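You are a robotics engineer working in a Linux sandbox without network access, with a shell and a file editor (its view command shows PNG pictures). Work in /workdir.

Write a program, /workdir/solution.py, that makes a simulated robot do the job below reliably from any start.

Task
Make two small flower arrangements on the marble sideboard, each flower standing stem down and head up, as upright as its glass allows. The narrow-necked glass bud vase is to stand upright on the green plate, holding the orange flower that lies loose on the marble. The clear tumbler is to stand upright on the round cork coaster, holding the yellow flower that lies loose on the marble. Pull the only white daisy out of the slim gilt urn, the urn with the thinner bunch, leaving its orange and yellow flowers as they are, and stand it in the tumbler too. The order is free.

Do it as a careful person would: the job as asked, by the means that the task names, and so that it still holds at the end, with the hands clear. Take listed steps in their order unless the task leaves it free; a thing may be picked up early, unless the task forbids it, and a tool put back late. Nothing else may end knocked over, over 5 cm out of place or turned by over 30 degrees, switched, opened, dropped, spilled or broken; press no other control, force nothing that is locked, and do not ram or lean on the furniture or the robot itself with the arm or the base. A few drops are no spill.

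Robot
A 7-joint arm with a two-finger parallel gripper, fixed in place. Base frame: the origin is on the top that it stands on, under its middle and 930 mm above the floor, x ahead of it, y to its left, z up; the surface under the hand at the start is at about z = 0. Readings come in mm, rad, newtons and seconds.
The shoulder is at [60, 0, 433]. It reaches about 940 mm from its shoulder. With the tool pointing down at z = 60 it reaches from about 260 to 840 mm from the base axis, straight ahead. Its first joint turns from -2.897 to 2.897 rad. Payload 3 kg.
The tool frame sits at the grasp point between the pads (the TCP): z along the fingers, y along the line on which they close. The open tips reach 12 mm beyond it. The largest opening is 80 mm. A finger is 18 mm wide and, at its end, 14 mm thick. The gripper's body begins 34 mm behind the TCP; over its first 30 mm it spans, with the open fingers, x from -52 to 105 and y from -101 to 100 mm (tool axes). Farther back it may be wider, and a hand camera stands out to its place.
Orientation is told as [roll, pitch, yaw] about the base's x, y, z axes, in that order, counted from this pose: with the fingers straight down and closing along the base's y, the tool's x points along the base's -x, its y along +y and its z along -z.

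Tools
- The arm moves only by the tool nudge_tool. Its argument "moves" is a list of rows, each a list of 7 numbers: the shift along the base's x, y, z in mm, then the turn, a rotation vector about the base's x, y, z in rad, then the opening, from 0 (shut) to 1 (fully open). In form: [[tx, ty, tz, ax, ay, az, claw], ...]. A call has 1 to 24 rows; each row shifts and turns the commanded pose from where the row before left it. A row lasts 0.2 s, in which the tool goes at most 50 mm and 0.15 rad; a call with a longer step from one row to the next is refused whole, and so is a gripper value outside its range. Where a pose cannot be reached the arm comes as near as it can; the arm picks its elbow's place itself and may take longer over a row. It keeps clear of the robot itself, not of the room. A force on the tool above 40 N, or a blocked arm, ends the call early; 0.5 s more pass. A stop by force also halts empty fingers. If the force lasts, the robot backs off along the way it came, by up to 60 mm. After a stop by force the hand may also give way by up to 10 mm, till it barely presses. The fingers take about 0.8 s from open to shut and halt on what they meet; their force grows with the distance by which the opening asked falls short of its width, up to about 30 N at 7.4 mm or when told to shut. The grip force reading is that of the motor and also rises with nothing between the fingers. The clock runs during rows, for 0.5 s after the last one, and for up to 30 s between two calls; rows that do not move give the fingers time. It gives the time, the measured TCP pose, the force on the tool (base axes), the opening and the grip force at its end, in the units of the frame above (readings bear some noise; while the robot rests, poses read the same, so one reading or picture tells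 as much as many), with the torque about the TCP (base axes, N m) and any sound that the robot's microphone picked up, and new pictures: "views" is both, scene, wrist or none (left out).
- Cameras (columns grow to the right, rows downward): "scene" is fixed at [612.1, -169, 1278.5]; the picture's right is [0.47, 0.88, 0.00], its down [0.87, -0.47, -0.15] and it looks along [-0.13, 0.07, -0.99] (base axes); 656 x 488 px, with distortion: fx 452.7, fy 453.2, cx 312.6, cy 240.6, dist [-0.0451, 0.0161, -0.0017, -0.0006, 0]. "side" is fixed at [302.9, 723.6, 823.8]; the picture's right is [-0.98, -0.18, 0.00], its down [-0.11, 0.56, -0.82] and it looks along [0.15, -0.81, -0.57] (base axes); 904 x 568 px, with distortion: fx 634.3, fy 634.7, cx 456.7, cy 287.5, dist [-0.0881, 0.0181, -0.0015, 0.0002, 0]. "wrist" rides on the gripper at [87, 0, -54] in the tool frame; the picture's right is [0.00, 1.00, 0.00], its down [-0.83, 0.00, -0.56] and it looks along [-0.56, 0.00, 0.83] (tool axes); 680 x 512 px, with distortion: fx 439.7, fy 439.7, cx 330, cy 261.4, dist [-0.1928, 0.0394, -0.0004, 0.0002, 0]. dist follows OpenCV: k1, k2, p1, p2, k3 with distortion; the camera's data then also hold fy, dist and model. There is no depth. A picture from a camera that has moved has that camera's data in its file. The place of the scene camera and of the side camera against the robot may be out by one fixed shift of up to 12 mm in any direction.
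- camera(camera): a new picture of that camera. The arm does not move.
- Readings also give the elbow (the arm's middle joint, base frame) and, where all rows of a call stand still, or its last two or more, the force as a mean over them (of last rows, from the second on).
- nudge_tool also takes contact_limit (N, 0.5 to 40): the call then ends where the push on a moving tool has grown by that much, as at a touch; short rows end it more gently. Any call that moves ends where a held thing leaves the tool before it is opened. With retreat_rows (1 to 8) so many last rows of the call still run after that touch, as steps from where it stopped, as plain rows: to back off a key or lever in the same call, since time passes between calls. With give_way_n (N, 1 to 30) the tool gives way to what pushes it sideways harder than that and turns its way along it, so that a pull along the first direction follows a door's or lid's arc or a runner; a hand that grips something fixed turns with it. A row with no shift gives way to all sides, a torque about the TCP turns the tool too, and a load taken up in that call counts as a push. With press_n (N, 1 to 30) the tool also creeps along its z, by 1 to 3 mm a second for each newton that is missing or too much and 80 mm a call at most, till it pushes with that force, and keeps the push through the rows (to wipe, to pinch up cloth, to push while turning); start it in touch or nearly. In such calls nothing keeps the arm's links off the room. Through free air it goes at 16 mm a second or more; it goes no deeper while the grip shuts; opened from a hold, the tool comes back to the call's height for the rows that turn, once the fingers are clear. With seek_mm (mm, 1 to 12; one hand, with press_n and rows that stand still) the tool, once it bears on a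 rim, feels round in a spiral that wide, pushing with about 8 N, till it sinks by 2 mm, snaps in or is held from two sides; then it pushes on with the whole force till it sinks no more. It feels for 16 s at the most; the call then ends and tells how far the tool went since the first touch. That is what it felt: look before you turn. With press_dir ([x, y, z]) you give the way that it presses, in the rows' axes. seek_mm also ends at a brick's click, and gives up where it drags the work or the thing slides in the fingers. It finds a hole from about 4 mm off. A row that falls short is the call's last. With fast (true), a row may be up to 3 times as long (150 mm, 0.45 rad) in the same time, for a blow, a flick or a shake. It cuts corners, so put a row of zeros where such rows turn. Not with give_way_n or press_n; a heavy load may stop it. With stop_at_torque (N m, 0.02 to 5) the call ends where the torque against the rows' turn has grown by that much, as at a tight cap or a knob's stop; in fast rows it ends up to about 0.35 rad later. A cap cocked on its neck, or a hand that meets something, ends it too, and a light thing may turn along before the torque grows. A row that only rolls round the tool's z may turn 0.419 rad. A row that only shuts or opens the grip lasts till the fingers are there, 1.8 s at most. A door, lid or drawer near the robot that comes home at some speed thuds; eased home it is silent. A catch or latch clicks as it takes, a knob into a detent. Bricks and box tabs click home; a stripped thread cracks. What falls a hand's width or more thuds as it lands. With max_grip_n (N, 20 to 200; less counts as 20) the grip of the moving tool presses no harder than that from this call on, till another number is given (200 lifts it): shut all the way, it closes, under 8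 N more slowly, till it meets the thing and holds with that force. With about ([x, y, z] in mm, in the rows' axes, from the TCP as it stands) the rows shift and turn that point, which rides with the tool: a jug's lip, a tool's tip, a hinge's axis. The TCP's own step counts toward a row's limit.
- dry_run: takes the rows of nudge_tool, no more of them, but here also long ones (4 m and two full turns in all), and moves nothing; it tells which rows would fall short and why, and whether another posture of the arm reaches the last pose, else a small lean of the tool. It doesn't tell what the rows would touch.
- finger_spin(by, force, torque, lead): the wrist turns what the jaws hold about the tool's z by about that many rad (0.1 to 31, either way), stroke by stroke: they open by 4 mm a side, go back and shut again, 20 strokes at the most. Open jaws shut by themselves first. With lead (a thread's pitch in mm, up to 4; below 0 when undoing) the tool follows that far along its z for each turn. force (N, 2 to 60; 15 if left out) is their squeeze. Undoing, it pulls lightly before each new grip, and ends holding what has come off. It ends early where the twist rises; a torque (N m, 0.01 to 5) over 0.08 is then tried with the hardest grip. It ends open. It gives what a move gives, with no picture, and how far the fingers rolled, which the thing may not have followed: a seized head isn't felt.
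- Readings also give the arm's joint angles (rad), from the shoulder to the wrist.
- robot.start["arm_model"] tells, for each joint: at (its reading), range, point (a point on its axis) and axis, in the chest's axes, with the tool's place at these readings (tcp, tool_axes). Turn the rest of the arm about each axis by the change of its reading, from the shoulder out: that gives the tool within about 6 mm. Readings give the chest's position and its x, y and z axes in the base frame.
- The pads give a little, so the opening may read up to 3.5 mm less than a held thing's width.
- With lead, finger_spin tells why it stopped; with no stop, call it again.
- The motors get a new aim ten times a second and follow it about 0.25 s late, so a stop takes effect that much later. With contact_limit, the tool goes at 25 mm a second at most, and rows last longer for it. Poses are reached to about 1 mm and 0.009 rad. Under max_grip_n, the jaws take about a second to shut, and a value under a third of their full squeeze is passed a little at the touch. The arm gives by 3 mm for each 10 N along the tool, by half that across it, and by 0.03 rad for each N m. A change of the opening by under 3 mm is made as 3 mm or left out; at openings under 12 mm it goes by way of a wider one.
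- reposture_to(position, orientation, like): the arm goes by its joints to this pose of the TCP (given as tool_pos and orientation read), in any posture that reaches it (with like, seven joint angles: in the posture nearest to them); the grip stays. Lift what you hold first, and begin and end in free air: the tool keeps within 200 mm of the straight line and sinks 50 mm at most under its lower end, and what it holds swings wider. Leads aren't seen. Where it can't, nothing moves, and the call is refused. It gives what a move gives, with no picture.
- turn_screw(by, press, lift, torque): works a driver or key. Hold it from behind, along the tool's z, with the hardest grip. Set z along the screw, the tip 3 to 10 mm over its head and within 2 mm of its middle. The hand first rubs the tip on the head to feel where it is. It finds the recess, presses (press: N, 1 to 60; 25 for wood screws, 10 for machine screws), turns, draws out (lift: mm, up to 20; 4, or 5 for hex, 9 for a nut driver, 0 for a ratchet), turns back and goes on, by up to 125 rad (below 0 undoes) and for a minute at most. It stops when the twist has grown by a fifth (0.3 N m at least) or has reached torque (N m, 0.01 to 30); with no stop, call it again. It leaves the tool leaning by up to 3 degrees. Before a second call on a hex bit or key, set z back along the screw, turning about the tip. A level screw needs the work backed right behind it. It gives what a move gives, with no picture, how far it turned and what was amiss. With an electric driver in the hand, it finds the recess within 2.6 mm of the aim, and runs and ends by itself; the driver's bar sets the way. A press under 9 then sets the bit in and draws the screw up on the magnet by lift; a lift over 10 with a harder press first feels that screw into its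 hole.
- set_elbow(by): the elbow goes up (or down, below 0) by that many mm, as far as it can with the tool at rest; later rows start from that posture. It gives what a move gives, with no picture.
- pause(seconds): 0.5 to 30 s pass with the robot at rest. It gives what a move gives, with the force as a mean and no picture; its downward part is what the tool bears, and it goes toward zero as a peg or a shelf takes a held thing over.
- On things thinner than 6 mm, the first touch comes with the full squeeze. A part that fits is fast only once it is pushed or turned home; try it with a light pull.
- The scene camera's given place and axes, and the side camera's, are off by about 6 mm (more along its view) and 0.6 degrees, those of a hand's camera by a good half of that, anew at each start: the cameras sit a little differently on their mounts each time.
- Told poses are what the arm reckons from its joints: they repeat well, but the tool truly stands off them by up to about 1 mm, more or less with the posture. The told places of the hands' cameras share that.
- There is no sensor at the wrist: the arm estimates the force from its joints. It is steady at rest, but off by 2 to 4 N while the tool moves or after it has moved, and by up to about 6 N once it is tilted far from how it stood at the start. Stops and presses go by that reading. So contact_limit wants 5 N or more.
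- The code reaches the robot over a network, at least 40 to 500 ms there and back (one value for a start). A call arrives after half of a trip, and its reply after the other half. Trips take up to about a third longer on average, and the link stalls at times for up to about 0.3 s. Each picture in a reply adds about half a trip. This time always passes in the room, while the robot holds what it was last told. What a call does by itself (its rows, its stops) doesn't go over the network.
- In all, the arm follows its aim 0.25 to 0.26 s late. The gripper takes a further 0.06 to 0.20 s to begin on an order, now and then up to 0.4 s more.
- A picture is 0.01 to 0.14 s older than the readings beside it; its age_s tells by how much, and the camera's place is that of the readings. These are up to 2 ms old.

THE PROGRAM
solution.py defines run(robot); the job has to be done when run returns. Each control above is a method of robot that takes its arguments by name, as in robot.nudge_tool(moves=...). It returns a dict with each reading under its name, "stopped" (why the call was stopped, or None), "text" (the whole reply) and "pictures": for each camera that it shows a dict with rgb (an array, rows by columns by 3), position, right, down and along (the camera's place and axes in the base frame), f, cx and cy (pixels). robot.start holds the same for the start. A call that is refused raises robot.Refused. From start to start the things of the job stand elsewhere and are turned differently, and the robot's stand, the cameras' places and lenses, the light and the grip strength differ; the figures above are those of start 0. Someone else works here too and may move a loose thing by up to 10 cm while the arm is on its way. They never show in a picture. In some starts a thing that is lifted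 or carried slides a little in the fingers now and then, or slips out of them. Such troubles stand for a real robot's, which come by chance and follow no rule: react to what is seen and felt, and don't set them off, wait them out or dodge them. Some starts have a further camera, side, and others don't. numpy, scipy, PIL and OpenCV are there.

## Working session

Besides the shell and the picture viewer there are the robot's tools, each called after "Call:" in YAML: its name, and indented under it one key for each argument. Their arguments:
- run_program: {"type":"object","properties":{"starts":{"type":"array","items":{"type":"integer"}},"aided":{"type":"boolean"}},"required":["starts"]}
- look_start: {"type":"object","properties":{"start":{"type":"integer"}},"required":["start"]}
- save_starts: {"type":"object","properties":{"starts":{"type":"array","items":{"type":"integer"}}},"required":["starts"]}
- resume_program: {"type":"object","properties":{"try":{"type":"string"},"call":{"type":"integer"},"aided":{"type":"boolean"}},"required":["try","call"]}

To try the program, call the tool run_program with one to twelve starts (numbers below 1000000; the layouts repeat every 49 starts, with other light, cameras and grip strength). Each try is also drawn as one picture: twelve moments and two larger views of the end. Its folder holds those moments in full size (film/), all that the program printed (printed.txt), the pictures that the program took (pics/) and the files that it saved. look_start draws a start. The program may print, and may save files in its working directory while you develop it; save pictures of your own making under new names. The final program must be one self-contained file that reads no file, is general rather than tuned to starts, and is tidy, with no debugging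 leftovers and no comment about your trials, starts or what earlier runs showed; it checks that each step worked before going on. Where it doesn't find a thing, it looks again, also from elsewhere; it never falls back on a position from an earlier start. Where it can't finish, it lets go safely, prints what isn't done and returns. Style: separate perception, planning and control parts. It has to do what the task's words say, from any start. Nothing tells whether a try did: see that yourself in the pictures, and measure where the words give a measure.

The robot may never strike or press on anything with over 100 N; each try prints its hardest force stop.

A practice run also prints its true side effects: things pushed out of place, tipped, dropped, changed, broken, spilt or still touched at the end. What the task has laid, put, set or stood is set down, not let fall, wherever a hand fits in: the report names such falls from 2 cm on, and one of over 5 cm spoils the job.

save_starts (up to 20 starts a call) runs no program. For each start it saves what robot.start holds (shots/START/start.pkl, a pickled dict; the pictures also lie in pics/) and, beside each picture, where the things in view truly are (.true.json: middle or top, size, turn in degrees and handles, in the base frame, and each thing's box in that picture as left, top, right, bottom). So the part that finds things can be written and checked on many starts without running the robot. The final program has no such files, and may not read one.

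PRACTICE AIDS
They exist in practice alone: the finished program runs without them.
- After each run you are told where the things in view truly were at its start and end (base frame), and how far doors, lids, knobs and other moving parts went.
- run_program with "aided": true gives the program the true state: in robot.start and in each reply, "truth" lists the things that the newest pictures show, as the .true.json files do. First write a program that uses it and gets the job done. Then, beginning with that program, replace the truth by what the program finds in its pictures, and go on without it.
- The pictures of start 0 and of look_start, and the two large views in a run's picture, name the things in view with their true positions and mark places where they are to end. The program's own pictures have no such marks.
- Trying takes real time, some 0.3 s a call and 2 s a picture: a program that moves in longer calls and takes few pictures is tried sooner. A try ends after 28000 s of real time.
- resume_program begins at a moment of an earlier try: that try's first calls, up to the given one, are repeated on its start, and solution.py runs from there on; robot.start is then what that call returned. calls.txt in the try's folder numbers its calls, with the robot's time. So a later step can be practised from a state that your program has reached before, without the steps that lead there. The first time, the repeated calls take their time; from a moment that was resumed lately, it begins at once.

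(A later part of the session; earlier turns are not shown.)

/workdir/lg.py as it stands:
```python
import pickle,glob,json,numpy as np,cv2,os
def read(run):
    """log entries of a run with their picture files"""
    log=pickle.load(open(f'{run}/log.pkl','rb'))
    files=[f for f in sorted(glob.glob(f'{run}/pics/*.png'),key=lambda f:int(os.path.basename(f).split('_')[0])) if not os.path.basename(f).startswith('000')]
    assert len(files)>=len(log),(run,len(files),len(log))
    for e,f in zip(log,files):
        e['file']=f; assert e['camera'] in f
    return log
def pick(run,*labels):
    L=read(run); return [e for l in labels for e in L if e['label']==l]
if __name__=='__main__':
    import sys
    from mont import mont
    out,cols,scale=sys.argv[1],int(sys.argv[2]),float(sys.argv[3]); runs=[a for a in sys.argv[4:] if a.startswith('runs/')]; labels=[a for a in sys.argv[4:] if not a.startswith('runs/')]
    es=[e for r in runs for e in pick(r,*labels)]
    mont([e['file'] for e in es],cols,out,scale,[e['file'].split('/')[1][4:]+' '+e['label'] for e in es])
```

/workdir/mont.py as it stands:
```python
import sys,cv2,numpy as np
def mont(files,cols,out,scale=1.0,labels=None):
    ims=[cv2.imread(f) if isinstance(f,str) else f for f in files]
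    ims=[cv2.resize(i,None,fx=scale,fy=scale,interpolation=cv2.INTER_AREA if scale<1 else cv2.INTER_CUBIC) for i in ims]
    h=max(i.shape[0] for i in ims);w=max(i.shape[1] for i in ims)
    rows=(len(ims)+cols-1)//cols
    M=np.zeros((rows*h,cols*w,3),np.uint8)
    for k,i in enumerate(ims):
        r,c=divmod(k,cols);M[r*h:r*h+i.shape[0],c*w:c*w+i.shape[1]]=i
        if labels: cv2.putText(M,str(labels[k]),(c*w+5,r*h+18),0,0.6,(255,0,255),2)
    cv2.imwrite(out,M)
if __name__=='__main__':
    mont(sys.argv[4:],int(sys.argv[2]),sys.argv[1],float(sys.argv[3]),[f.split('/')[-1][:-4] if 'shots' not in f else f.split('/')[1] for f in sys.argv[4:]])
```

Call:
run_program:
  starts: [1,2,3,4,5,6]
  aided: true

```text
start 1: the program ran to its end; ended at 287 s after 209 calls; force stops 0; side effects: none; picture: runs/017_start1/film.png
truly, at the start (base frame, mm): spare silk marigold middle [480.0, -16.0, 13.0], turned 180.0 degrees; bud vase top [487.0, -188.0, 12.0], turned 88.0 degrees; bud vase middle [487.0, -188.0, 75.0], turned 88.0 degrees; side plate top [712.0, -17.0, 6.0], turned 103.0 degrees; tumbler middle [902.0, -102.0, 46.0], turned -102.0 degrees; coaster top [691.0, -234.0, 6.0], turned 20.0 degrees; silk daisy middle [238.0, -235.0, 319.0], turned -180.0 degrees; tumbler top [902.0, -102.0, 12.0], turned -102.0 degrees; spare silk marigold middle [360.0, -16.0, 13.0], turned 180.0 degrees; silk marigold middle [323.0, -192.0, 289.0], turned -180.0 degrees; silk marigold middle [250.0, -178.0, 278.0], turned 180.0 degrees; silk marigold middle [343.0, -226.0, 288.0], turned 180.0 degrees; silk marigold middle [276.0, -180.0, 251.0], turned 180.0 degrees; silk marigold middle [350.0, -216.0, 251.0], turned 180.0 degrees; silk marigold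 middle [223.0, -184.0, 252.0], turned 179.0 degrees; silk marigold middle [353.0, -293.0, 282.0], turned -180.0 degrees
truly, at the end (base frame, mm): spare silk marigold middle [715.0, -19.0, 133.0], turned 47.0 degrees; bud vase top [713.0, -18.0, 18.0], turned 88.0 degrees; bud vase middle [713.0, -18.0, 81.0], turned 88.0 degrees; side plate top [712.0, -17.0, 6.0], turned 103.0 degrees; tumbler middle [691.0, -233.0, 52.0], turned -76.0 degrees; coaster top [691.0, -234.0, 6.0], turned 20.0 degrees; silk daisy middle [686.0, -220.0, 156.0], turned -36.0 degrees; tumbler top [691.0, -233.0, 18.0], turned -76.0 degrees; spare silk marigold middle [709.0, -265.0, 132.0], turned 32.0 degrees
truly, parts that move: silver drawer slides from 0 (shut) to 400 (open) mm: 0 at the start, 0 to 0 on the way, 0 at the end; drawer key turns from 0 (shut) to 90 (open) degrees: -0 at the start, -0 to -0 on the way, -0 at the end; silver drawer ring turns from 0 (shut) to 120 (open) degrees: 0 at the start, 0 to 0 on the way, 0 at the end
5] open 2.5 Fz 2.2
      in hand silk daisy: [-55.4   4.7  62.5] tilt 16 at [ 686. -219.  172.]
      slide 0.9 turn 0.9
   touch 4.1951392179284985
[white daisy down] t 183 pos [ 681.1 -193.2  233.5] open 2.5 Fz 3.2
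      in hand silk daisy: [-54.8   4.9  61.9] tilt 11 at [ 686. -219.  155.]
      slide -0.0 turn 0.9
[white daisy left] t 186 pos [ 658.6 -143.1  235.4] open 32.5 Fz 1.2
   STANCE white daisy 10
[white daisy check0] t 193 pos [627.4 -48.9 393.5] open 64.5 Fz -0.4
[white daisy check1] t 199 pos [754.  -18.9 367.2] open 64.5 Fz 1.5
   STANCE {'silk daisy': 10, 'yellow flower': 5, 'orange flower': 85}
[bud vase look0] t 204 pos [714.7 -16.9 326.3] open 32.5 Fz 0.7
[bud vase look1] t 209 pos [753.1 -17.9 321.8] open 32.5 Fz 2.3
[orange flower look] t 214 pos [517.2  31.7 256.2] open 32.5 Fz 2.7
[orange flower approach] t 219 pos [479.5  34.6  90.9] open 32.5 Fz 2.3
[orange flower at] t 222 pos [480.4  40.4  19.9] open 32.5 Fz 2.1
[orange flower shut] t 224 pos [480.4  40.3  19.9] open 1.6 Fz 2.0
      in hand orange flower: [-56.7   0.6   2.2] tilt 85 at [481. -16.  13.]
[orange flower lifted] t 227 pos [479.2  41.3  90.4] open 1.2 Fz 0.5
      in hand orange flower: [-56.7  -0.2   2.7] tilt 85 at [479. -15.  83.]
      slide 0.0 turn 0.5
[orange flower above] t 237 pos [711.3 -16.5 350.7] open 1.6 Fz 1.5
      in hand orange flower: [-55.7  -0.1   0.8] tilt 2 at [712. -17. 295.]
      slide -0.9 turn -1.4
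[orange flower low] t 244 pos [711.1 -16.8 205. ] open 1.6 Fz 1.1
      in hand orange flower: [-57.   -0.7   1.2] tilt 2 at [712. -17. 148.]
      slide 0.3 turn -0.9
   touch 4.900117561177089
[orange flower down] t 247 pos [711.6 -16.8 188.1] open 1.6 Fz 1.9
      in hand orange flower: [-56.1   0.2   0.6] tilt 2 at [712. -17. 132.]
      slide -0.5 turn -1.6
[orange flower left] t 250 pos [671.7  21.9 189.4] open 32.5 Fz 1.2
      CHANGED orange flower: [712. -17. 132.] -> [715. -19. 133.] tilt 4 yaw 47.0 -> 47.0
   STANCE orange flower 4
[orange flower check0] t 258 pos [649.9 166.2 394. ] open 64.5 Fz 0.7
[orange flower check1] t 266 pos [776.8 165.9 393.8] open 64.5 Fz 1.1
   STANCE {'silk daisy': 10, 'yellow flower': 5, 'orange flower': 4}
[lookout0] t 276 pos [ 173.1 -257.5  721.7] open 64.5 Fz -0.7
[scene0] t 276 pos [ 173.1 -257.5  721.7] open 64.5 Fz -0.7
[lookout1] t 278 pos [305.1 -54.3 722.1] open 64.5 Fz 3.0
[lookout2] t 287 pos [252.6 180.6 721.6] open 64.5 Fz 3.1
END {'silk daisy': 10, 'yellow flower': 5, 'orange flower': 4}

start 2: the program ran to its end; ended at 353 s after 206 calls; force stops 0; side effects: none; picture: runs/017_start2/film.png
truly, at the start (base frame, mm): spare silk marigold middle [364.0, -315.0, 13.0], turned 135.0 degrees; bud vase top [245.0, -445.0, 12.0], turned 155.0 degrees; bud vase middle [245.0, -445.0, 75.0], turned 155.0 degrees; side plate top [588.0, -462.0, 6.0], turned 44.0 degrees; tumbler middle [509.0, -668.0, 46.0], turned -55.0 degrees; coaster top [366.0, -622.0, 6.0], turned 179.0 degrees; silk daisy middle [38.0, -299.0, 319.0], turned 135.0 degrees; tumbler top [509.0, -668.0, 12.0], turned -55.0 degrees; spare silk marigold middle [279.0, -230.0, 13.0], turned 135.0 degrees
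truly, at the end (base frame, mm): spare silk marigold middle [589.0, -459.0, 133.0], turned -5.0 degrees; bud vase top [586.0, -458.0, 18.0], turned 179.0 degrees; bud vase middle [586.0, -458.0, 81.0], turned 179.0 degrees; side plate top [588.0, -462.0, 6.0], turned 44.0 degrees; tumbler middle [361.0, -623.0, 52.0], turned -58.0 degrees; coaster top [367.0, -622.0, 6.0], turned 179.0 degrees; silk daisy middle [365.0, -609.0, 156.0], turned -83.0 degrees; tumbler top [361.0, -623.0, 18.0], turned -58.0 degrees; spare silk marigold middle [339.0, -658.0, 108.0], turned -5.0 degrees
truly, parts that move: drawer key turns from 0 (shut) to 90 (open) degrees: -0 at the start, -0 to -0 on the way, -0 at the end; silver drawer slides from 0 (shut) to 400 (open) mm: 0 at the start, 0 to 0 on the way, 0 at the end; silver drawer ring turns from 0 (shut) to 120 (open) degrees: 0 at the start, 0 to 0 on the way, 0 at the end; candle drawer ring turns from 0 (shut) to 120 (open) degrees: 0 at the start, 0 to 0 on the way, 0 at the end
t [ 366. -608.  171.]
      slide 1.2 turn 0.1
   touch 4.85720447306232
[white daisy down] t 226 pos [ 381.  -587.1  233.6] open 1.8 Fz 2.0
      in hand silk daisy: [-54.2   6.8  62.7] tilt 10 at [ 365. -609.  155.]
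      slide 0.6 turn 0.7
[white daisy left] t 230 pos [ 403.2 -535.8  234.6] open 32.0 Fz -0.8
   STANCE white daisy 11
[white daisy check0] t 239 pos [ 398.2 -431.5  393.4] open 64.0 Fz -0.9
[white daisy check1] t 245 pos [ 523.  -469.4  366.8] open 64.0 Fz -0.5
   STANCE {'silk daisy': 11, 'yellow flower': 39, 'orange flower': 85}
[bud vase look0] t 250 pos [ 586.6 -456.4  326.4] open 32.0 Fz -0.6
[bud vase look1] t 257 pos [ 605.8 -423.3  322.2] open 32.0 Fz -1.5
[orange flower look] t 261 pos [ 424.2 -307.3  256. ] open 32.0 Fz -1.7
[orange flower approach] t 266 pos [ 399.6 -278.8   90.7] open 32.0 Fz -2.0
[orange flower at] t 270 pos [ 404.6 -274.6   20.2] open 32.0 Fz -0.6
[orange flower shut] t 273 pos [ 404.4 -274.6   19.9] open 1.3 Fz -1.2
      in hand orange flower: [-58.2  -0.8   1.5] tilt 85 at [ 363. -315.   13.]
[orange flower lifted] t 277 pos [ 404.8 -275.8   90.6] open 1.3 Fz -1.2
      in hand orange flower: [-57.6  -1.9   1.3] tilt 85 at [ 363. -315.   84.]
      slide -0.6 turn -0.2
[orange flower above] t 293 pos [ 586.3 -456.1  351.9] open 1.3 Fz 0.0
      in hand orange flower: [-58.9   1.5   1.7] tilt 0 at [ 585. -458.  293.]
      slide 0.7 turn 0.2
[orange flower low] t 302 pos [ 586.1 -455.7  204.9] open 1.3 Fz 0.2
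      in hand orange flower: [-58.9   1.9   1. ] tilt 0 at [ 584. -457.  146.]
      slide 0.7 turn -0.5
   touch 6.413467578948517
[orange flower down] t 305 pos [ 586.8 -456.3  190.4] open 1.3 Fz 0.9
      in hand orange flower: [-58.4   2.6   0.6] tilt 1 at [ 584. -457.  132.]
      slide 0.2 turn -0.9
[orange flower left] t 310 pos [ 585.7 -400.7  189.7] open 32.5 Fz 0.0
      CHANGED orange flower: [ 584. -457.  132.] -> [ 589. -459.  133.] tilt 3 yaw -5.0 -> -5.0
   STANCE orange flower 3
[orange flower check0] t 319 pos [ 623.  -266.7  392.7] open 64.5 Fz -2.6
[orange flower check1] t 328 pos [ 732.8 -330.4  393.9] open 64.5 Fz -2.2
   STANCE {'silk daisy': 11, 'yellow flower': 39, 'orange flower': 3}
[lookout0] t 338 pos [ 173.  -257.   721.7] open 64.5 Fz 0.0
[scene0] t 338 pos [ 173.  -257.   721.7] open 64.5 Fz 0.0
[lookout1] t 341 pos [304.3 -55.6 721.4] open 64.5 Fz 0.3
[lookout2] t 352 pos [252.1 180.2 721.4] open 64.5 Fz 0.1
END {'silk daisy': 11, 'yellow flower': 39, 'orange flower': 3}

start 3: the program crashed; ended at 124 s after 87 calls; force stops 0; side effects: spare flower is still touched; picture: runs/017_start3/film.png
truly, at the start (base frame, mm): spare silk marigold middle [380.0, -16.0, 13.0], turned 180.0 degrees; bud vase middle [331.0, -206.0, 75.0], turned 82.0 degrees; side plate top [704.0, 35.0, 6.0], turned -15.0 degrees; tumbler middle [846.0, -238.0, 46.0], turned 128.0 degrees; coaster top [474.0, -234.0, 6.0], turned -150.0 degrees; silk daisy middle [138.0, -235.0, 319.0], turned -180.0 degrees; tumbler top [846.0, -238.0, 12.0], turned 128.0 degrees; spare silk marigold middle [260.0, -16.0, 13.0], turned 180.0 degrees; silk marigold middle [243.0, -226.0, 288.0], turned 180.0 degrees; silk marigold middle [223.0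, -192.0, 289.0], turned -180.0 degrees; silk marigold middle [253.0, -293.0, 282.0], turned -180.0 degrees; silk marigold middle [250.0, -216.0, 251.0], turned 180.0 degrees; silk marigold middle [253.0, -261.0, 251.0], turned -180.0 degrees; silk marigold middle [150.0, -178.0, 278.0], turned 180.0 degrees; silk marigold middle [231.0, -332.0, 285.0], turned 180.0 degrees; silk marigold middle [176.0, -180.0, 251.0], turned 180.0 degrees
truly, at the end (base frame, mm): spare silk marigold middle [380.0, -16.0, 13.0], turned 180.0 degrees; bud vase top [705.0, 35.0, 18.0], turned -169.0 degrees; bud vase middle [705.0, 35.0, 81.0], turned -169.0 degrees; side plate top [704.0, 35.0, 6.0], turned -15.0 degrees; tumbler middle [475.0, -234.0, 52.0], turned 50.0 degrees; coaster top [474.0, -234.0, 6.0], turned -150.0 degrees; silk daisy middle [138.0, -235.0, 319.0], turned -180.0 degrees; tumbler top [475.0, -234.0, 18.0], turned 50.0 degrees; spare silk marigold middle [648.0, 34.0, 273.0], turned -84.0 degrees; side plate middle [704.0, 35.0, 10.0], turned -15.0 degrees; silk marigold middle [919.0, -88.0, 251.0], turned -180.0 degrees; silk marigold middle [908.0, -109.0, 275.0], turned -180.0 degrees; silk daisy middle [912.0, -145.0, 253.0], turned -180.0 degrees; drawer key middle [640.0, 134.0, -88.0], turned to -0.0 degrees (shut 0.0, open 90.0); silk marigold middle [944.0, -71.0, 282.0], turned 180.0 degrees; silk daisy middle [957.0, -48.0, 251.0], turned 180.0 degrees
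truly, parts that move: drawer key turns from 0 (shut) to 90 (open) degrees: -0 at the start, -0 to -0 on the way, -0 at the end; silver drawer slides from 0 (shut) to 400 (open) mm: 0 at the start, 0 to 0 on the way, 0 at the end; silver drawer ring turns from 0 (shut) to 120 (open) degrees: 0 at the start, 0 to 0 on the way, 0 at the end
ot.reposture_to(position=pose[:3, 3].tolist(), orientation=angles.tolist(),
                   ~~~~~~~~~~~~~~~~~~~~~~~^^^^^^^^^^^^^^^^^^^^^^^^^^^^^^^^^^^^^^^^^^^^^^^^^^^^^^^^^^^^
                                           like=joints.tolist())
                                           ^^^^^^^^^^^^^^^^^^^^^
           ~~~~~~~~~~~~^^
Refused: it found no way there; nothing moved

During handling of the above exception, another exception occurred:

Traceback (most recent call last):
  File "solution.py", line 1279, in run
    try: j.run()
         ~~~~~^^
  File "solution.py", line 1269, in run
    try: step(what); break
         ~~~~^^^^^^
  File "solution.py", line 1249, in move_flower
    ins=plan_insertion(L,s.held,arm.joints) or (L.places.pop(SWAY,None) is not None and plan_insertion(L,s.held,arm.joints)) or None; s.go_to(ins); s.shot(f'{n} above'); update(); s.refresh()
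                                                                                                                                      ~~~~~~~^^^^^
  File "solution.py", line 1184, in go_to
    s.arm.travel(way)
    ~~~~~~~~~~~~^^^^^
  File "solution.py", line 1122, in travel
    stop = self.hop(joints)
  File "solution.py", line 1117, in hop
    return self.glide([tool_pose(q) for q in np.linspace(self.joints, joints, 7)[1:]], 40.0)
           ~~~~~~~~~~^^^^^^^^^^^^^^^^^^^^^^^^^^^^^^^^^^^^^^^^^^^^^^^^^^^^^^^^^^^^^^^^^^^^^^^
  File "solution.py", line 1092, in glide
    return self.send(steps, **({} if contact is None else {'contact_limit': contact}))
           ~~~~~~~~~^^^^^^^^^^^^^^^^^^^^^^^^^^^^^^^^^^^^^^^^^^^^^^^^^^^^^^^^^^^^^^^^^^
  File "solution.py", line 1080, in send
    self.reading = self.robot.nudge_tool(moves=rows[first:first + 24], views='none', **limits)
                   ~~~~~~~~~~~~~~~~~~~~~^^^^^^^^^^^^^^^^^^^^^^^^^^^^^^^^^^^^^^^^^^^^^^^^^^^^^^
Refused: row 9 steps farther than a row can; nothing moved

start 4: the program ran to its end; ended at 374 s after 217 calls; force stops 0; side effects: spare flower was dropped, not set down; picture: runs/017_start4/film.png
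truly, at the start (base frame, mm): spare silk marigold middle [380.0, -16.0, 13.0], turned 180.0 degrees; bud vase top [341.0, -200.0, 12.0], turned 145.0 degrees; bud vase middle [341.0, -200.0, 75.0], turned 145.0 degrees; side plate top [629.0, 14.0, 6.0], turned 80.0 degrees; tumbler middle [851.0, -24.0, 46.0], turned -92.0 degrees; coaster top [820.0, -184.0, 6.0], turned 4.0 degrees; silk daisy middle [138.0, -235.0, 319.0], turned -180.0 degrees; tumbler top [851.0, -24.0, 12.0], turned -92.0 degrees; spare silk marigold middle [260.0, -16.0, 13.0], turned 180.0 degrees; silk marigold middle [223.0, -192.0, 289.0], turned -180.0 degrees; silk marigold middle [243.0, -226.0, 288.0], turned 180.0 degrees; silk marigold middle [250.0, -216.0, 251.0], turned 180.0 degrees; silk marigold middle [253.0, -293.0, 282.0], turned -180.0 degrees; silk marigold middle [150.0, -178.0, 278.0], turned 180.0 degrees; silk marigold middle [253.0, -261.0, 251.0], turned -180.0 degrees; silk marigold middle [176.0, -180.0, 251.0], turned 180.0 degrees
truly, at the end (base frame, mm): spare silk marigold middle [627.0, 14.0, 133.0], turned 14.0 degrees; bud vase top [629.0, 15.0, 18.0], turned 91.0 degrees; bud vase middle [629.0, 15.0, 81.0], turned 91.0 degrees; side plate top [629.0, 14.0, 6.0], turned 80.0 degrees; tumbler middle [818.0, -184.0, 52.0], turned -94.0 degrees; coaster top [820.0, -184.0, 6.0], turned 4.0 degrees; silk daisy middle [805.0, -177.0, 156.0], turned -8.0 degrees; tumbler top [818.0, -184.0, 18.0], turned -94.0 degrees; spare silk marigold middle [591.0, -210.0, 13.0], turned -120.0 degrees
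truly, parts that move: drawer key turns from 0 (shut) to 90 (open) degrees: -0 at the start, -0 to -0 on the way, -0 at the end; silver drawer slides from 0 (shut) to 400 (open) mm: 0 at the start, 0 to 0 on the way, 0 at the end; silver drawer ring turns from 0 (shut) to 120 (open) degrees: 0 at the start, 0 to 0 on the way, 0 at the end
 hand silk daisy: [-56.1   6.1  61.2] tilt 16 at [ 804. -176.  172.]
      slide 1.0 turn -0.6
   touch 4.875838722990429
[white daisy down] t 237 pos [ 789.2 -156.3  233.7] open 2.1 Fz 1.7
      in hand silk daisy: [-55.3   5.9  61.2] tilt 11 at [ 805. -176.  155.]
      slide 0.5 turn -0.2
[white daisy left] t 241 pos [ 745.  -121.5  234.3] open 31.8 Fz -1.0
   STANCE white daisy 10
[white daisy check0] t 249 pos [670.4 -57.7 393.6] open 64.0 Fz 1.3
[white daisy check1] t 255 pos [765.2  32.3 366.2] open 64.0 Fz 0.9
   STANCE {'silk daisy': 10, 'yellow flower': 85, 'orange flower': 85}
[bud vase look0] t 260 pos [657.7  40.7 322.4] open 31.8 Fz 0.3
[bud vase look1] t 266 pos [608.7  49.9 321.9] open 31.8 Fz 0.0
[orange flower look] t 269 pos [431.5  -5.8 256.3] open 31.8 Fz 0.8
[orange flower approach] t 281 pos [379.8  35.3  90.5] open 31.8 Fz -0.1
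[orange flower at] t 285 pos [379.2  40.   20.4] open 31.8 Fz 1.3
[orange flower shut] t 288 pos [379.4  40.2  20.6] open 1.0 Fz -0.6
      in hand orange flower: [-56.7   0.5   2.6] tilt 85 at [380. -16.  13.]
[orange flower lifted] t 292 pos [379.6  41.   90.5] open 1.0 Fz -2.0
      in hand orange flower: [-56.5   0.3   2.4] tilt 84 at [380. -15.  83.]
      slide -0.2 turn -0.3
[orange flower above] t 304 pos [628.5  18.2 351.8] open 1.0 Fz 2.9
      in hand orange flower: [-55.8   0.3   3.3] tilt 0 at [629.  15. 296.]
      slide -0.9 turn 0.7
[orange flower low] t 312 pos [628.4  17.7 203.5] open 1.0 Fz 1.8
      in hand orange flower: [-55.5  -0.8   3. ] tilt 0 at [630.  15. 148.]
      slide -1.2 turn 0.4
   touch 4.133743142035183
[orange flower down] t 316 pos [629.8  17.9 187.2] open 1.0 Fz 2.2
      in hand orange flower: [-55.2  -0.5   3.2] tilt 0 at [631.  15. 132.]
      slide -1.5 turn 0.5
[orange flower left] t 320 pos [613.3  71.4 189.3] open 32.2 Fz 1.4
      CHANGED orange flower: [631.  15. 132.] -> [627.  14. 133.] tilt 2 yaw 14.0 -> 14.0
   STANCE orange flower 2
[orange flower check0] t 330 pos [565.2 199.  393.2] open 64.0 Fz 1.8
[orange flower check1] t 337 pos [691.5 229.3 367. ] open 64.0 Fz 3.6
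   STANCE {'silk daisy': 10, 'yellow flower': 85, 'orange flower': 2}
[lookout0] t 356 pos [ 173.  -257.1  721.9] open 64.0 Fz -0.5
[scene0] t 356 pos [ 173.  -257.1  721.9] open 64.0 Fz -0.5
[lookout1] t 358 pos [305.4 -54.6 721.5] open 64.0 Fz -0.2
   posture off 0.16
[lookout2] t 373 pos [251.6 180.2 721.6] open 64.0 Fz 0.2
END {'silk daisy': 10, 'yellow flower': 85, 'orange flower': 2}

start 5: the program ran to its end; ended at 381 s after 217 calls; force stops 0; side effects: none; picture: runs/017_start5/film.png
truly, at the start (base frame, mm): spare silk marigold middle [328.0, -351.0, 13.0], turned 135.0 degrees; bud vase top [182.0, -450.0, 12.0], turned 45.0 degrees; bud vase middle [182.0, -450.0, 75.0], turned 45.0 degrees; side plate top [508.0, -469.0, 6.0], turned -180.0 degrees; tumbler middle [473.0, -733.0, 46.0], turned -154.0 degrees; coaster top [281.0, -595.0, 6.0], turned 95.0 degrees; silk daisy middle [3.0, -335.0, 319.0], turned 135.0 degrees; tumbler top [473.0, -733.0, 12.0], turned -154.0 degrees; spare silk marigold middle [243.0, -266.0, 13.0], turned 135.0 degrees; silk marigold middle [83.0, -402.0, 288.0], turned 135.0 degrees; silk marigold middle [43.0, -456.0, 282.0], turned 135.0 degrees; silk marigold middle [92.0, -364.0, 289.0], turned 135.0 degrees; silk marigold middle [-1.0, -469.0, 285.0], turned 135.0 degrees; silk marigold middle [65.0, -434.0, 251.0], turned 135.0 degrees; silk marigold middle [95.0, -401.0, 251.0], turned 135.0 degrees; silk marigold middle [51.0, -303.0, 278.0], turned 135.0 degrees
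truly, at the end (base frame, mm): spare silk marigold middle [511.0, -467.0, 133.0], turned 1.0 degrees; bud vase top [508.0, -468.0, 18.0], turned 70.0 degrees; bud vase middle [508.0, -468.0, 81.0], turned 70.0 degrees; side plate top [508.0, -469.0, 6.0], turned -180.0 degrees; tumbler middle [282.0, -595.0, 52.0], turned -175.0 degrees; coaster top [281.0, -596.0, 6.0], turned 95.0 degrees; silk daisy middle [291.0, -585.0, 156.0], turned -96.0 degrees; tumbler top [282.0, -595.0, 18.0], turned -175.0 degrees; spare silk marigold middle [263.0, -627.0, 132.0], turned -29.0 degrees
truly, parts that move: drawer key turns from 0 (shut) to 90 (open) degrees: -0 at the start, -0 to -0 on the way, -0 at the end; silver drawer slides from 0 (shut) to 400 (open) mm: 0 at the start, 0 to 0 on the way, 0 at the end; silver drawer ring turns from 0 (shut) to 120 (open) degrees: 0 at the start, 0 to 0 on the way, 0 at the end
291. -584.  172.]
      slide 0.7 turn 1.2
   touch 4.081457523502269
[white daisy down] t 258 pos [ 311.4 -566.2  233.6] open 2.4 Fz -1.5
      in hand silk daisy: [-54.5   1.6  62.5] tilt 11 at [ 292. -584.  155.]
      slide -0.0 turn 0.4
[white daisy left] t 263 pos [ 350.2 -526.3  235.7] open 32.4 Fz -3.3
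   STANCE white daisy 10
[white daisy check0] t 272 pos [ 410.1 -448.   393.3] open 64.5 Fz -2.2
[white daisy check1] t 279 pos [ 498.9 -543.   366.6] open 64.5 Fz -2.6
   STANCE {'silk daisy': 10, 'yellow flower': 5, 'orange flower': 85}
[bud vase look0] t 284 pos [ 510.6 -468.1  327. ] open 32.4 Fz -1.4
[bud vase look1] t 290 pos [ 536.  -409.4  313.9] open 32.4 Fz -0.5
[orange flower look] t 297 pos [ 387.7 -343.4  256.2] open 32.4 Fz -0.9
[orange flower approach] t 303 pos [ 363.7 -315.2   90.1] open 32.4 Fz 0.0
[orange flower at] t 307 pos [ 368.  -310.8   20.4] open 32.4 Fz -0.3
[orange flower shut] t 310 pos [ 367.9 -310.8   20.5] open 1.1 Fz -0.3
      in hand orange flower: [-56.4   0.7   2.7] tilt 85 at [ 329. -351.   13.]
[orange flower lifted] t 314 pos [ 368.4 -310.2   90.4] open 1.1 Fz -1.1
      in hand orange flower: [-56.5   0.2   2.1] tilt 84 at [ 329. -350.   83.]
      slide 0.1 turn -0.6
[orange flower above] t 323 pos [ 508.2 -465.2  351.8] open 1.1 Fz -2.2
      in hand orange flower: [-55.8  -0.    2.8] tilt 0 at [ 508. -468.  296.]
      slide -0.6 turn 0.1
[orange flower low] t 332 pos [ 508.  -465.4  204.5] open 1.1 Fz -2.8
      in hand orange flower: [-55.5  -0.1   3.6] tilt 0 at [ 508. -469.  149.]
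      slide -0.9 turn 1.0
   touch 3.9344396703079756
[orange flower down] t 336 pos [ 508.8 -465.3  187.5] open 1.1 Fz -0.3
      in hand orange flower: [-55.5   0.4   3.3] tilt 1 at [ 508. -468.  132.]
      slide -0.9 turn 0.6
[orange flower left] t 341 pos [ 507.6 -409.6  189.6] open 32.1 Fz -3.0
      CHANGED orange flower: [ 508. -468.  132.] -> [ 511. -467.  133.] tilt 2 yaw 1.0 -> 1.0
   STANCE orange flower 2
[orange flower check0] t 350 pos [ 444.8 -283.7  393. ] open 64.3 Fz -1.8
[orange flower check1] t 357 pos [ 654.7 -340.1  392.9] open 64.3 Fz -1.2
   STANCE {'silk daisy': 10, 'yellow flower': 5, 'orange flower': 2}
[lookout0] t 367 pos [ 172.8 -257.   722.1] open 64.3 Fz 1.5
[scene0] t 367 pos [ 172.8 -257.   722.1] open 64.3 Fz 1.5
[lookout1] t 370 pos [305.8 -54.6 721.8] open 64.3 Fz -0.3
[lookout2] t 380 pos [252.2 180.  721.7] open 64.3 Fz -1.3
END {'silk daisy': 10, 'yellow flower': 5, 'orange flower': 2}

start 6: the program ran to its end; ended at 298 s after 200 calls; force stops 0; side effects: none; picture: runs/017_start6/film.png
truly, at the start (base frame, mm): spare silk marigold middle [480.0, 34.0, 13.0], turned 180.0 degrees; bud vase top [587.0, 76.0, 12.0], turned -27.0 degrees; bud vase middle [587.0, 76.0, 75.0], turned -27.0 degrees; side plate top [817.0, 95.0, 6.0], turned 100.0 degrees; tumbler middle [777.0, -186.0, 46.0], turned 105.0 degrees; coaster top [658.0, -102.0, 6.0], turned -99.0 degrees; silk daisy middle [238.0, -185.0, 319.0], turned -180.0 degrees; tumbler top [777.0, -186.0, 12.0], turned 105.0 degrees; spare silk marigold middle [360.0, 34.0, 13.0], turned 180.0 degrees; silk marigold middle [323.0, -142.0, 289.0], turned -180.0 degrees; silk marigold middle [343.0, -176.0, 288.0], turned 180.0 degrees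; silk marigold middle [250.0, -128.0, 278.0], turned 180.0 degrees; silk marigold middle [353.0, -242.0, 282.0], turned -180.0 degrees; silk marigold middle [350.0, -166.0, 251.0], turned 180.0 degrees; silk marigold middle [276.0, -129.0, 251.0], turned -180.0 degrees; silk marigold middle [353.0, -211.0, 251.0], turned -180.0 degrees
truly, at the end (base frame, mm): spare silk marigold middle [818.0, 94.0, 133.0], turned 45.0 degrees; bud vase top [817.0, 96.0, 18.0], turned -27.0 degrees; bud vase middle [817.0, 96.0, 81.0], turned -27.0 degrees; side plate top [817.0, 95.0, 6.0], turned 100.0 degrees; tumbler middle [660.0, -102.0, 52.0], turned 101.0 degrees; coaster top [659.0, -102.0, 6.0], turned -99.0 degrees; silk daisy middle [596.0, -396.0, 13.0], turned -44.0 degrees; tumbler top [660.0, -102.0, 18.0], turned 101.0 degrees; spare silk marigold middle [650.0, -143.0, 108.0], turned -38.0 degrees
truly, parts that move: silver drawer ring turns from 0 (shut) to 120 (open) degrees: 0 at the start, 0 to 0 on the way, 0 at the end; drawer key turns from 0 (shut) to 90 (open) degrees: -0 at the start, -0 to -0 on the way, -0 at the end; silver drawer slides from 0 (shut) to 400 (open) mm: 0 at the start, 0 to 0 on the way, 0 at the end
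: [-54.8   5.1  61.6] tilt 16 at [662. -86. 185.]
      CHANGED yellow flower: [ 648. -146.  111.] -> [ 650. -143.  108.] tilt 39 yaw -17.0 -> -38.0
[setback scene] t 188 pos [672.2 -54.2 260.5] open 2.3 Fz 2.3
      in hand silk daisy: [-54.8   5.1  61.6] tilt 16 at [662. -86. 185.]
[lookout0] t 200 pos [ 172.7 -257.3  721.7] open 40.3 Fz -1.7
      CHANGED silk daisy: [662. -86. 185.] -> [ 596. -396.   13.] tilt 86 yaw -66.0 -> -44.0
[scene0] t 200 pos [ 172.7 -257.3  721.7] open 40.3 Fz -1.7
[lookout1] t 202 pos [305.5 -54.9 721.8] open 40.3 Fz 0.3
[lookout2] t 210 pos [252.  180.6 721.7] open 40.3 Fz 1.7
[bud vase look0] t 217 pos [778.9  87.5 322.4] open 32.1 Fz 0.1
[bud vase look1] t 222 pos [719.9  82.9 295.5] open 32.1 Fz -0.1
[orange flower look] t 225 pos [532.7  44.3 256.5] open 32.1 Fz -0.2
[orange flower approach] t 230 pos [479.8  85.2  90.7] open 32.1 Fz 1.2
[orange flower at] t 234 pos [480.2  90.7  19.8] open 32.1 Fz -0.3
[orange flower shut] t 236 pos [480.1  90.6  19.8] open 1.3 Fz -0.3
      in hand orange flower: [-57.   0.   2.] tilt 85 at [480.  34.  13.]
[orange flower lifted] t 239 pos [480.1  90.9  90.8] open 1.3 Fz -1.4
      in hand orange flower: [-56.4   0.1   2.7] tilt 85 at [480.  35.  83.]
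      slide -0.6 turn 0.7
[orange flower above] t 248 pos [815.   97.4 351.8] open 1.3 Fz 0.3
      in hand orange flower: [-56.8  -0.2   2.4] tilt 0 at [817.  96. 295.]
      slide -0.2 turn 0.4
[orange flower low] t 256 pos [816.7  97.1 204.2] open 1.3 Fz 0.2
      in hand orange flower: [-56.2   0.1   2.1] tilt 0 at [818.  96. 148.]
      slide -0.8 turn 0.1
   touch 4.706146908082747
[orange flower down] t 259 pos [815.   98.3 188.1] open 1.3 Fz 1.1
      in hand orange flower: [-56.1   0.7   2.4] tilt 1 at [816.  96. 132.]
      slide -0.9 turn 0.5
[orange flower left] t 263 pos [777.4 135.8 189.4] open 32.3 Fz 0.2
      CHANGED orange flower: [816.  96. 132.] -> [818.  94. 133.] tilt 2 yaw 46.0 -> 45.0
   STANCE orange flower 2
[orange flower check0] t 271 pos [670.2 223.8 393.7] open 64.2 Fz -0.3
[orange flower check1] t 278 pos [765.2 313.  367.1] open 64.2 Fz 0.1
   STANCE {'silk daisy': 86, 'yellow flower': 39, 'orange flower': 2}
[lookout0] t 287 pos [ 173.  -257.1  722.1] open 64.2 Fz -0.9
[scene0] t 287 pos [ 173.  -257.1  722.1] open 64.2 Fz -0.9
[lookout1] t 289 pos [305.3 -54.7 721.5] open 64.2 Fz -0.9
[lookout2] t 297 pos [252.3 180.4 721.6] open 64.2 Fz 0.4
END {'silk daisy': 86, 'yellow flower': 39, 'orange flower': 2}
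```

```bash
cd /workdir; for i in 1 2 3 4 5 6; do echo "== $i"; grep -B1 "SETBACK\|CHANGED\|STANCE white\|STANCE yellow\|posture off" runs/017_start$i/printed.txt | grep -v "^--\|orange flower left\|CHANGED orange" | cut -c1-330;  grep "slide" runs/017_start$i/printed.txt | awk '{printf "(%s %s)", $2,$4} END {print ""}'; done; grep -A14 "yellow flower shut" runs/017_start4/printed.txt | cut -c1-200
```

```text
== 1
[yellow flower left] t 122 pos [ 683.6 -220.8  190.4] open 32.2 Fz 0.3
   STANCE yellow flower 5
[white daisy left] t 186 pos [ 658.6 -143.1  235.4] open 32.5 Fz 1.2
   STANCE white daisy 10
(-0.3 -0.0)(-0.3 0.7)(-0.8 0.1)(-0.6 -0.1)(0.3 0.6)(-0.0 0.8)(0.9 0.9)(-0.0 0.9)(0.0 0.5)(-0.9 -1.4)(0.3 -0.9)(-0.5 -1.6)
== 2
[yellow flower left] t 145 pos [ 368.4 -609.8  189.8] open 32.2 Fz -0.1
      CHANGED yellow flower: [ 342. -654.  131.] -> [ 339. -659.  108.] tilt 40 yaw -32.0 -> -32.0
   STANCE yellow flower 40
[white daisy left] t 230 pos [ 403.2 -535.8  234.6] open 32.0 Fz -0.8
   STANCE white daisy 11
(-0.9 -2.6)(-0.2 -4.1)(0.6 -3.6)(0.3 -4.9)(0.5 -0.1)(1.5 0.5)(1.2 0.1)(0.6 0.7)(-0.6 -0.2)(0.7 0.2)(0.7 -0.5)(0.2 -0.9)
== 3
[lookout1] t 7 pos [304.8 -54.4 721.2] open 80.1 Fz -2.3
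   posture off 0.15
(-0.4 0.4)
== 4
[lookout1] t 12 pos [304.7 -54.8 721.7] open 80.1 Fz -1.1
   posture off 0.16
[yellow flower left] t 157 pos [ 746.  -178.1  188.4] open 32.2 Fz -1.5
      CHANGED yellow flower: [ 799. -153.  131.] -> [ 773. -178.  119.] tilt 32 yaw 110.0 -> 22.0
   STANCE yellow flower 32
[yellow flower check0] t 168 pos [728.4 -27.2 404.7] open 64.0 Fz 0.5
      CHANGED yellow flower: [ 773. -178.  119.] -> [ 591. -210.   13.] tilt 85 yaw 22.0 -> -120.0
[white daisy left] t 241 pos [ 745.  -121.5  234.3] open 31.8 Fz -1.0
   STANCE white daisy 10
[lookout1] t 358 pos [305.4 -54.6 721.5] open 64.0 Fz -0.2
   posture off 0.16
(-1.2 0.1)(-0.4 -0.5)(0.6 -0.5)(0.3 -0.7)(1.2 0.3)(0.5 -0.3)(1.0 -0.6)(0.5 -0.2)(-0.2 -0.3)(-0.9 0.7)(-1.2 0.4)(-1.5 0.5)
== 5
[tumbler approach0] t 62 pos [ 441.3 -700.1  142.5] open 35.9 Fz -1.0
      CHANGED tumbler: [ 473. -733.   46.] -> [ 431. -662.   46.] tilt 0 yaw -154.0 -> -149.0
SETBACK tumbler glass moved | 0.09, -0.14, 0.14]
[yellow flower left] t 183 pos [ 289.7 -581.4  189.6] open 32.1 Fz -2.2
   STANCE yellow flower 5
[white daisy left] t 263 pos [ 350.2 -526.3  235.7] open 32.4 Fz -3.3
   STANCE white daisy 10
(0.2 0.8)(-1.1 0.8)(-1.2 0.7)(-1.0 0.8)(0.9 0.1)(0.6 0.7)(0.7 1.2)(-0.0 0.4)(0.1 -0.6)(-0.6 0.1)(-0.9 1.0)(-0.9 0.6)
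== 6
[yellow flower look] t 80 pos [395.9  81.7 256.1] open 31.9 Fz 0.3
   posture off 0.23
[yellow flower left] t 122 pos [663.5 -87.2 191.4] open 32.3 Fz 0.8
      CHANGED yellow flower: [ 651. -138.  131.] -> [ 648. -146.  111.] tilt 43 yaw -17.0 -> -17.0
   STANCE yellow flower 43
      slide 0.3 turn -0.4
SETBACK white daisy a move ended early (stopped in row 19: the force on the tool changed by as much as was asked; the commanded pose now lies on the row's line, as far along as the tool got) | allow a turn about the tool's z of: [2.793, -2.967]
      in hand silk daisy: [-54.8   5.1  61.6] tilt 16 at [662. -86. 185.]
      CHANGED yellow flower: [ 648. -146.  111.] -> [ 650. -143.  108.] tilt 39 yaw -17.0 -> -38.0
[lookout0] t 200 pos [ 172.7 -257.3  721.7] open 40.3 Fz -1.7
      CHANGED silk daisy: [662. -86. 185.] -> [ 596. -396.   13.] tilt 86 yaw -66.0 -> -44.0
(-0.7 0.3)(2.0 -3.4)(2.4 -3.5)(1.6 -3.8)(0.4 0.1)(0.3 -0.4)(-0.6 0.7)(-0.2 0.4)(-0.8 0.1)(-0.9 0.5)
[yellow flower shut] t 129 pos [262.1  40.5  21.2] open 1.0 Fz 0.9
      in hand yellow flower: [-56.8  -1.4  -6.4] tilt 85 at [260. -16.  13.]
[yellow flower lifted] t 133 pos [260.4  40.2  90.4] open 1.0 Fz -0.6
      in hand yellow flower: [-55.5  -1.3  -6.1] tilt 85 at [258. -15.  82.]
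      slide -1.2 turn 0.1
[yellow flower above] t 143 pos [ 793.  -148.4  291.6] open 1.0 Fz 0.3
      in hand yellow flower: [-56.3  -0.1  -6.8] tilt 10 at [ 801. -156.  236.]
      slide -0.4 turn -0.5
[yellow flower low] t 148 pos [ 792.9 -146.9  202.5] open 1.0 Fz -0.4
      in hand yellow flower: [-57.2   0.4  -6.9] tilt 10 at [ 801. -155.  146.]
      slide 0.6 turn -0.5
   touch 5.107311040930758
[yellow flower down] t 153 pos [ 794.4 -150.4  188.1] open 1.0 Fz 1.4
      in hand yellow flower: [-56.9  -0.3  -7. ] tilt 5 at [ 799. -153.  131.]
      slide 0.3 turn -0.7
```

```bash
cd /workdir; for i in 1 2 5 6; do echo "== $i"; grep -A22 "yellow flower shut" runs/017_start$i/printed.txt | grep -v "slide\|^\[yellow flower [slac][hibo]" | cut -c1-120 | head -12; done; tail -5 runs/017_start3/calls.txt; python3 lg.py v/m1.png 4 0.6 runs/017_start2 runs/017_start6 "yellow flower approach" "yellow flower shut" "yellow flower lifted" "yellow flower above" "yellow flower low" "yellow flower down" "yellow flower left" "yellow flower check0"
```

```text
== 1
      in hand yellow flower: [-58.9   0.8   1.5] tilt 85 at [361. -16.  13.]
      in hand yellow flower: [-58.5   0.4   1.4] tilt 85 at [360. -17.  85.]
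      in hand yellow flower: [-58.6   0.2   2.2] tilt 10 at [ 708. -264.  236.]
      in hand yellow flower: [-58.    0.4   1.6] tilt 11 at [ 708. -263.  147.]
   touch 4.401787418767496
[yellow flower down] t 119 pos [ 711.8 -269.1  189.2] open 1.6 Fz 2.2
      in hand yellow flower: [-58.3  -0.1   1.4] tilt 5 at [ 710. -266.  131.]
[yellow flower left] t 122 pos [ 683.6 -220.8  190.4] open 32.2 Fz 0.3
   STANCE yellow flower 5
   STANCE {'silk daisy': 1, 'yellow flower': 5, 'orange flower': 85}
[tumbler look0] t 139 pos [ 703.5 -183.3  340.4] open 32.2 Fz 1.9
[tumbler look1] t 142 pos [ 619.9 -273.9  332.3] open 32.2 Fz 2.0
== 2
      in hand yellow flower: [-58.1  -0.6   1.8] tilt 85 at [ 278. -230.   13.]
      in hand yellow flower: [-57.1  -1.   -0.7] tilt 89 at [ 278. -230.   86.]
      in hand yellow flower: [-57.7   1.2  -2.2] tilt 15 at [ 344. -651.  234.]
      in hand yellow flower: [-58.5   1.7  -1.9] tilt 13 at [ 342. -652.  145.]
   touch 5.1923537219958655
[yellow flower down] t 140 pos [ 341.1 -658.5  189. ] open 1.3 Fz 0.3
      in hand yellow flower: [-58.1   1.6  -3.1] tilt 8 at [ 342. -654.  131.]
[yellow flower left] t 145 pos [ 368.4 -609.8  189.8] open 32.2 Fz -0.1
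      CHANGED yellow flower: [ 342. -654.  131.] -> [ 339. -659.  108.] tilt 40 yaw -32.0 -> -32.0
   STANCE yellow flower 40
   STANCE {'silk daisy': 1, 'yellow flower': 40, 'orange flower': 85}
[tumbler look0] t 167 pos [ 342.2 -612.1  345.2] open 32.2 Fz -0.7
== 5
      in hand yellow flower: [-57.1   0.9   3.6] tilt 85 at [ 244. -266.   13.]
      in hand yellow flower: [-57.2   0.1   4.3] tilt 85 at [ 243. -266.   82.]
      in hand yellow flower: [-56.    0.2   4.3] tilt 10 at [ 264. -626.  237.]
      in hand yellow flower: [-55.9   0.6   4.3] tilt 10 at [ 264. -626.  148.]
   touch 3.2188896992833347
[yellow flower down] t 178 pos [ 262.8 -629.1  187.2] open 1.1 Fz -1.4
      in hand yellow flower: [-56.    0.2   4.3] tilt 5 at [ 263. -628.  131.]
[yellow flower left] t 183 pos [ 289.7 -581.4  189.6] open 32.1 Fz -2.2
   STANCE yellow flower 5
   STANCE {'silk daisy': 1, 'yellow flower': 5, 'orange flower': 85}
[tumbler look0] t 205 pos [ 262.9 -584.   345.2] open 32.1 Fz 0.1
[tumbler look1] t 211 pos [ 383.2 -610.7  324.1] open 32.1 Fz -0.7
== 6
      in hand yellow flower: [-57.1  -0.5   1.9] tilt 85 at [359.  34.  13.]
      in hand yellow flower: [-56.4  -0.6   2.2] tilt 85 at [360.  35.  84.]
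      in hand yellow flower: [-58.9  -0.1  -1.6] tilt 17 at [ 653. -132.  235.]
      in hand yellow flower: [-59.3   0.4  -1.7] tilt 13 at [ 651. -135.  145.]
   touch 4.039855222475682
[yellow flower down] t 118 pos [ 650.1 -141.2  189.4] open 1.3 Fz 3.0
      in hand yellow flower: [-58.5   0.1  -1.9] tilt 7 at [ 651. -138.  131.]
[yellow flower left] t 122 pos [663.5 -87.2 191.4] open 32.3 Fz 0.8
      CHANGED yellow flower: [ 651. -138.  131.] -> [ 648. -146.  111.] tilt 43 yaw -17.0 -> -17.0
   STANCE yellow flower 43
   STANCE {'silk daisy': 1, 'yellow flower': 43, 'orange flower': 85}
[tumbler look0] t 141 pos [696.3 -64.8 340.4] open 32.3 Fz -0.2
80 116.2 s camera
81 118.0 s reposture_to
82 119.0 s reposture_to
83 120.1 s reposture_to
84 123.3 s nudge_tool
```

View /workdir/v/m1.png

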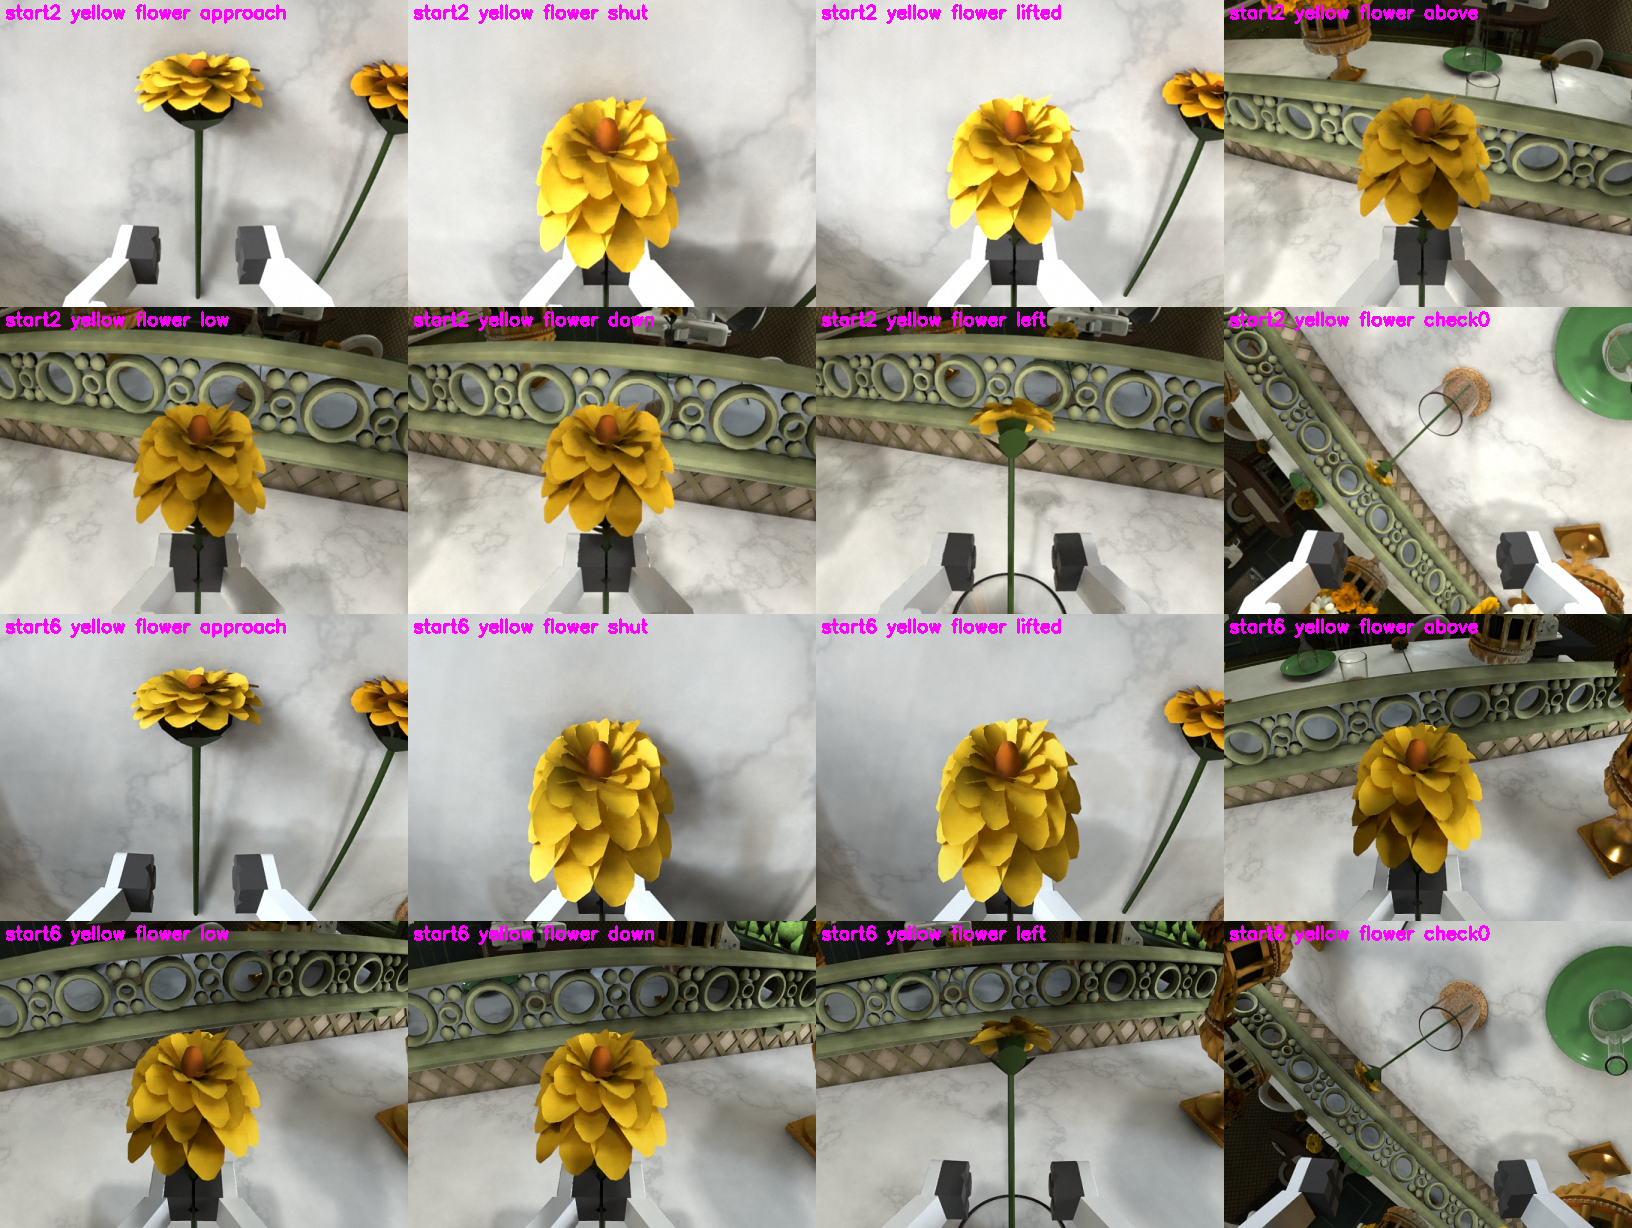

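```bash
cd /workdir; python3 - <<'EOF'
from lg import *
from mont import mont
es=[]
for r in (2,3,6): es+=[e for e in read(f'runs/017_start{r}') if e['label'].startswith('lookout')][:3]
mont([e['file'] for e in es],3,'v/m1.png',0.8,[e['file'].split('/')[1][4:]+' '+e['label'] for e in es])
EOF
```

```text
(no output)
```

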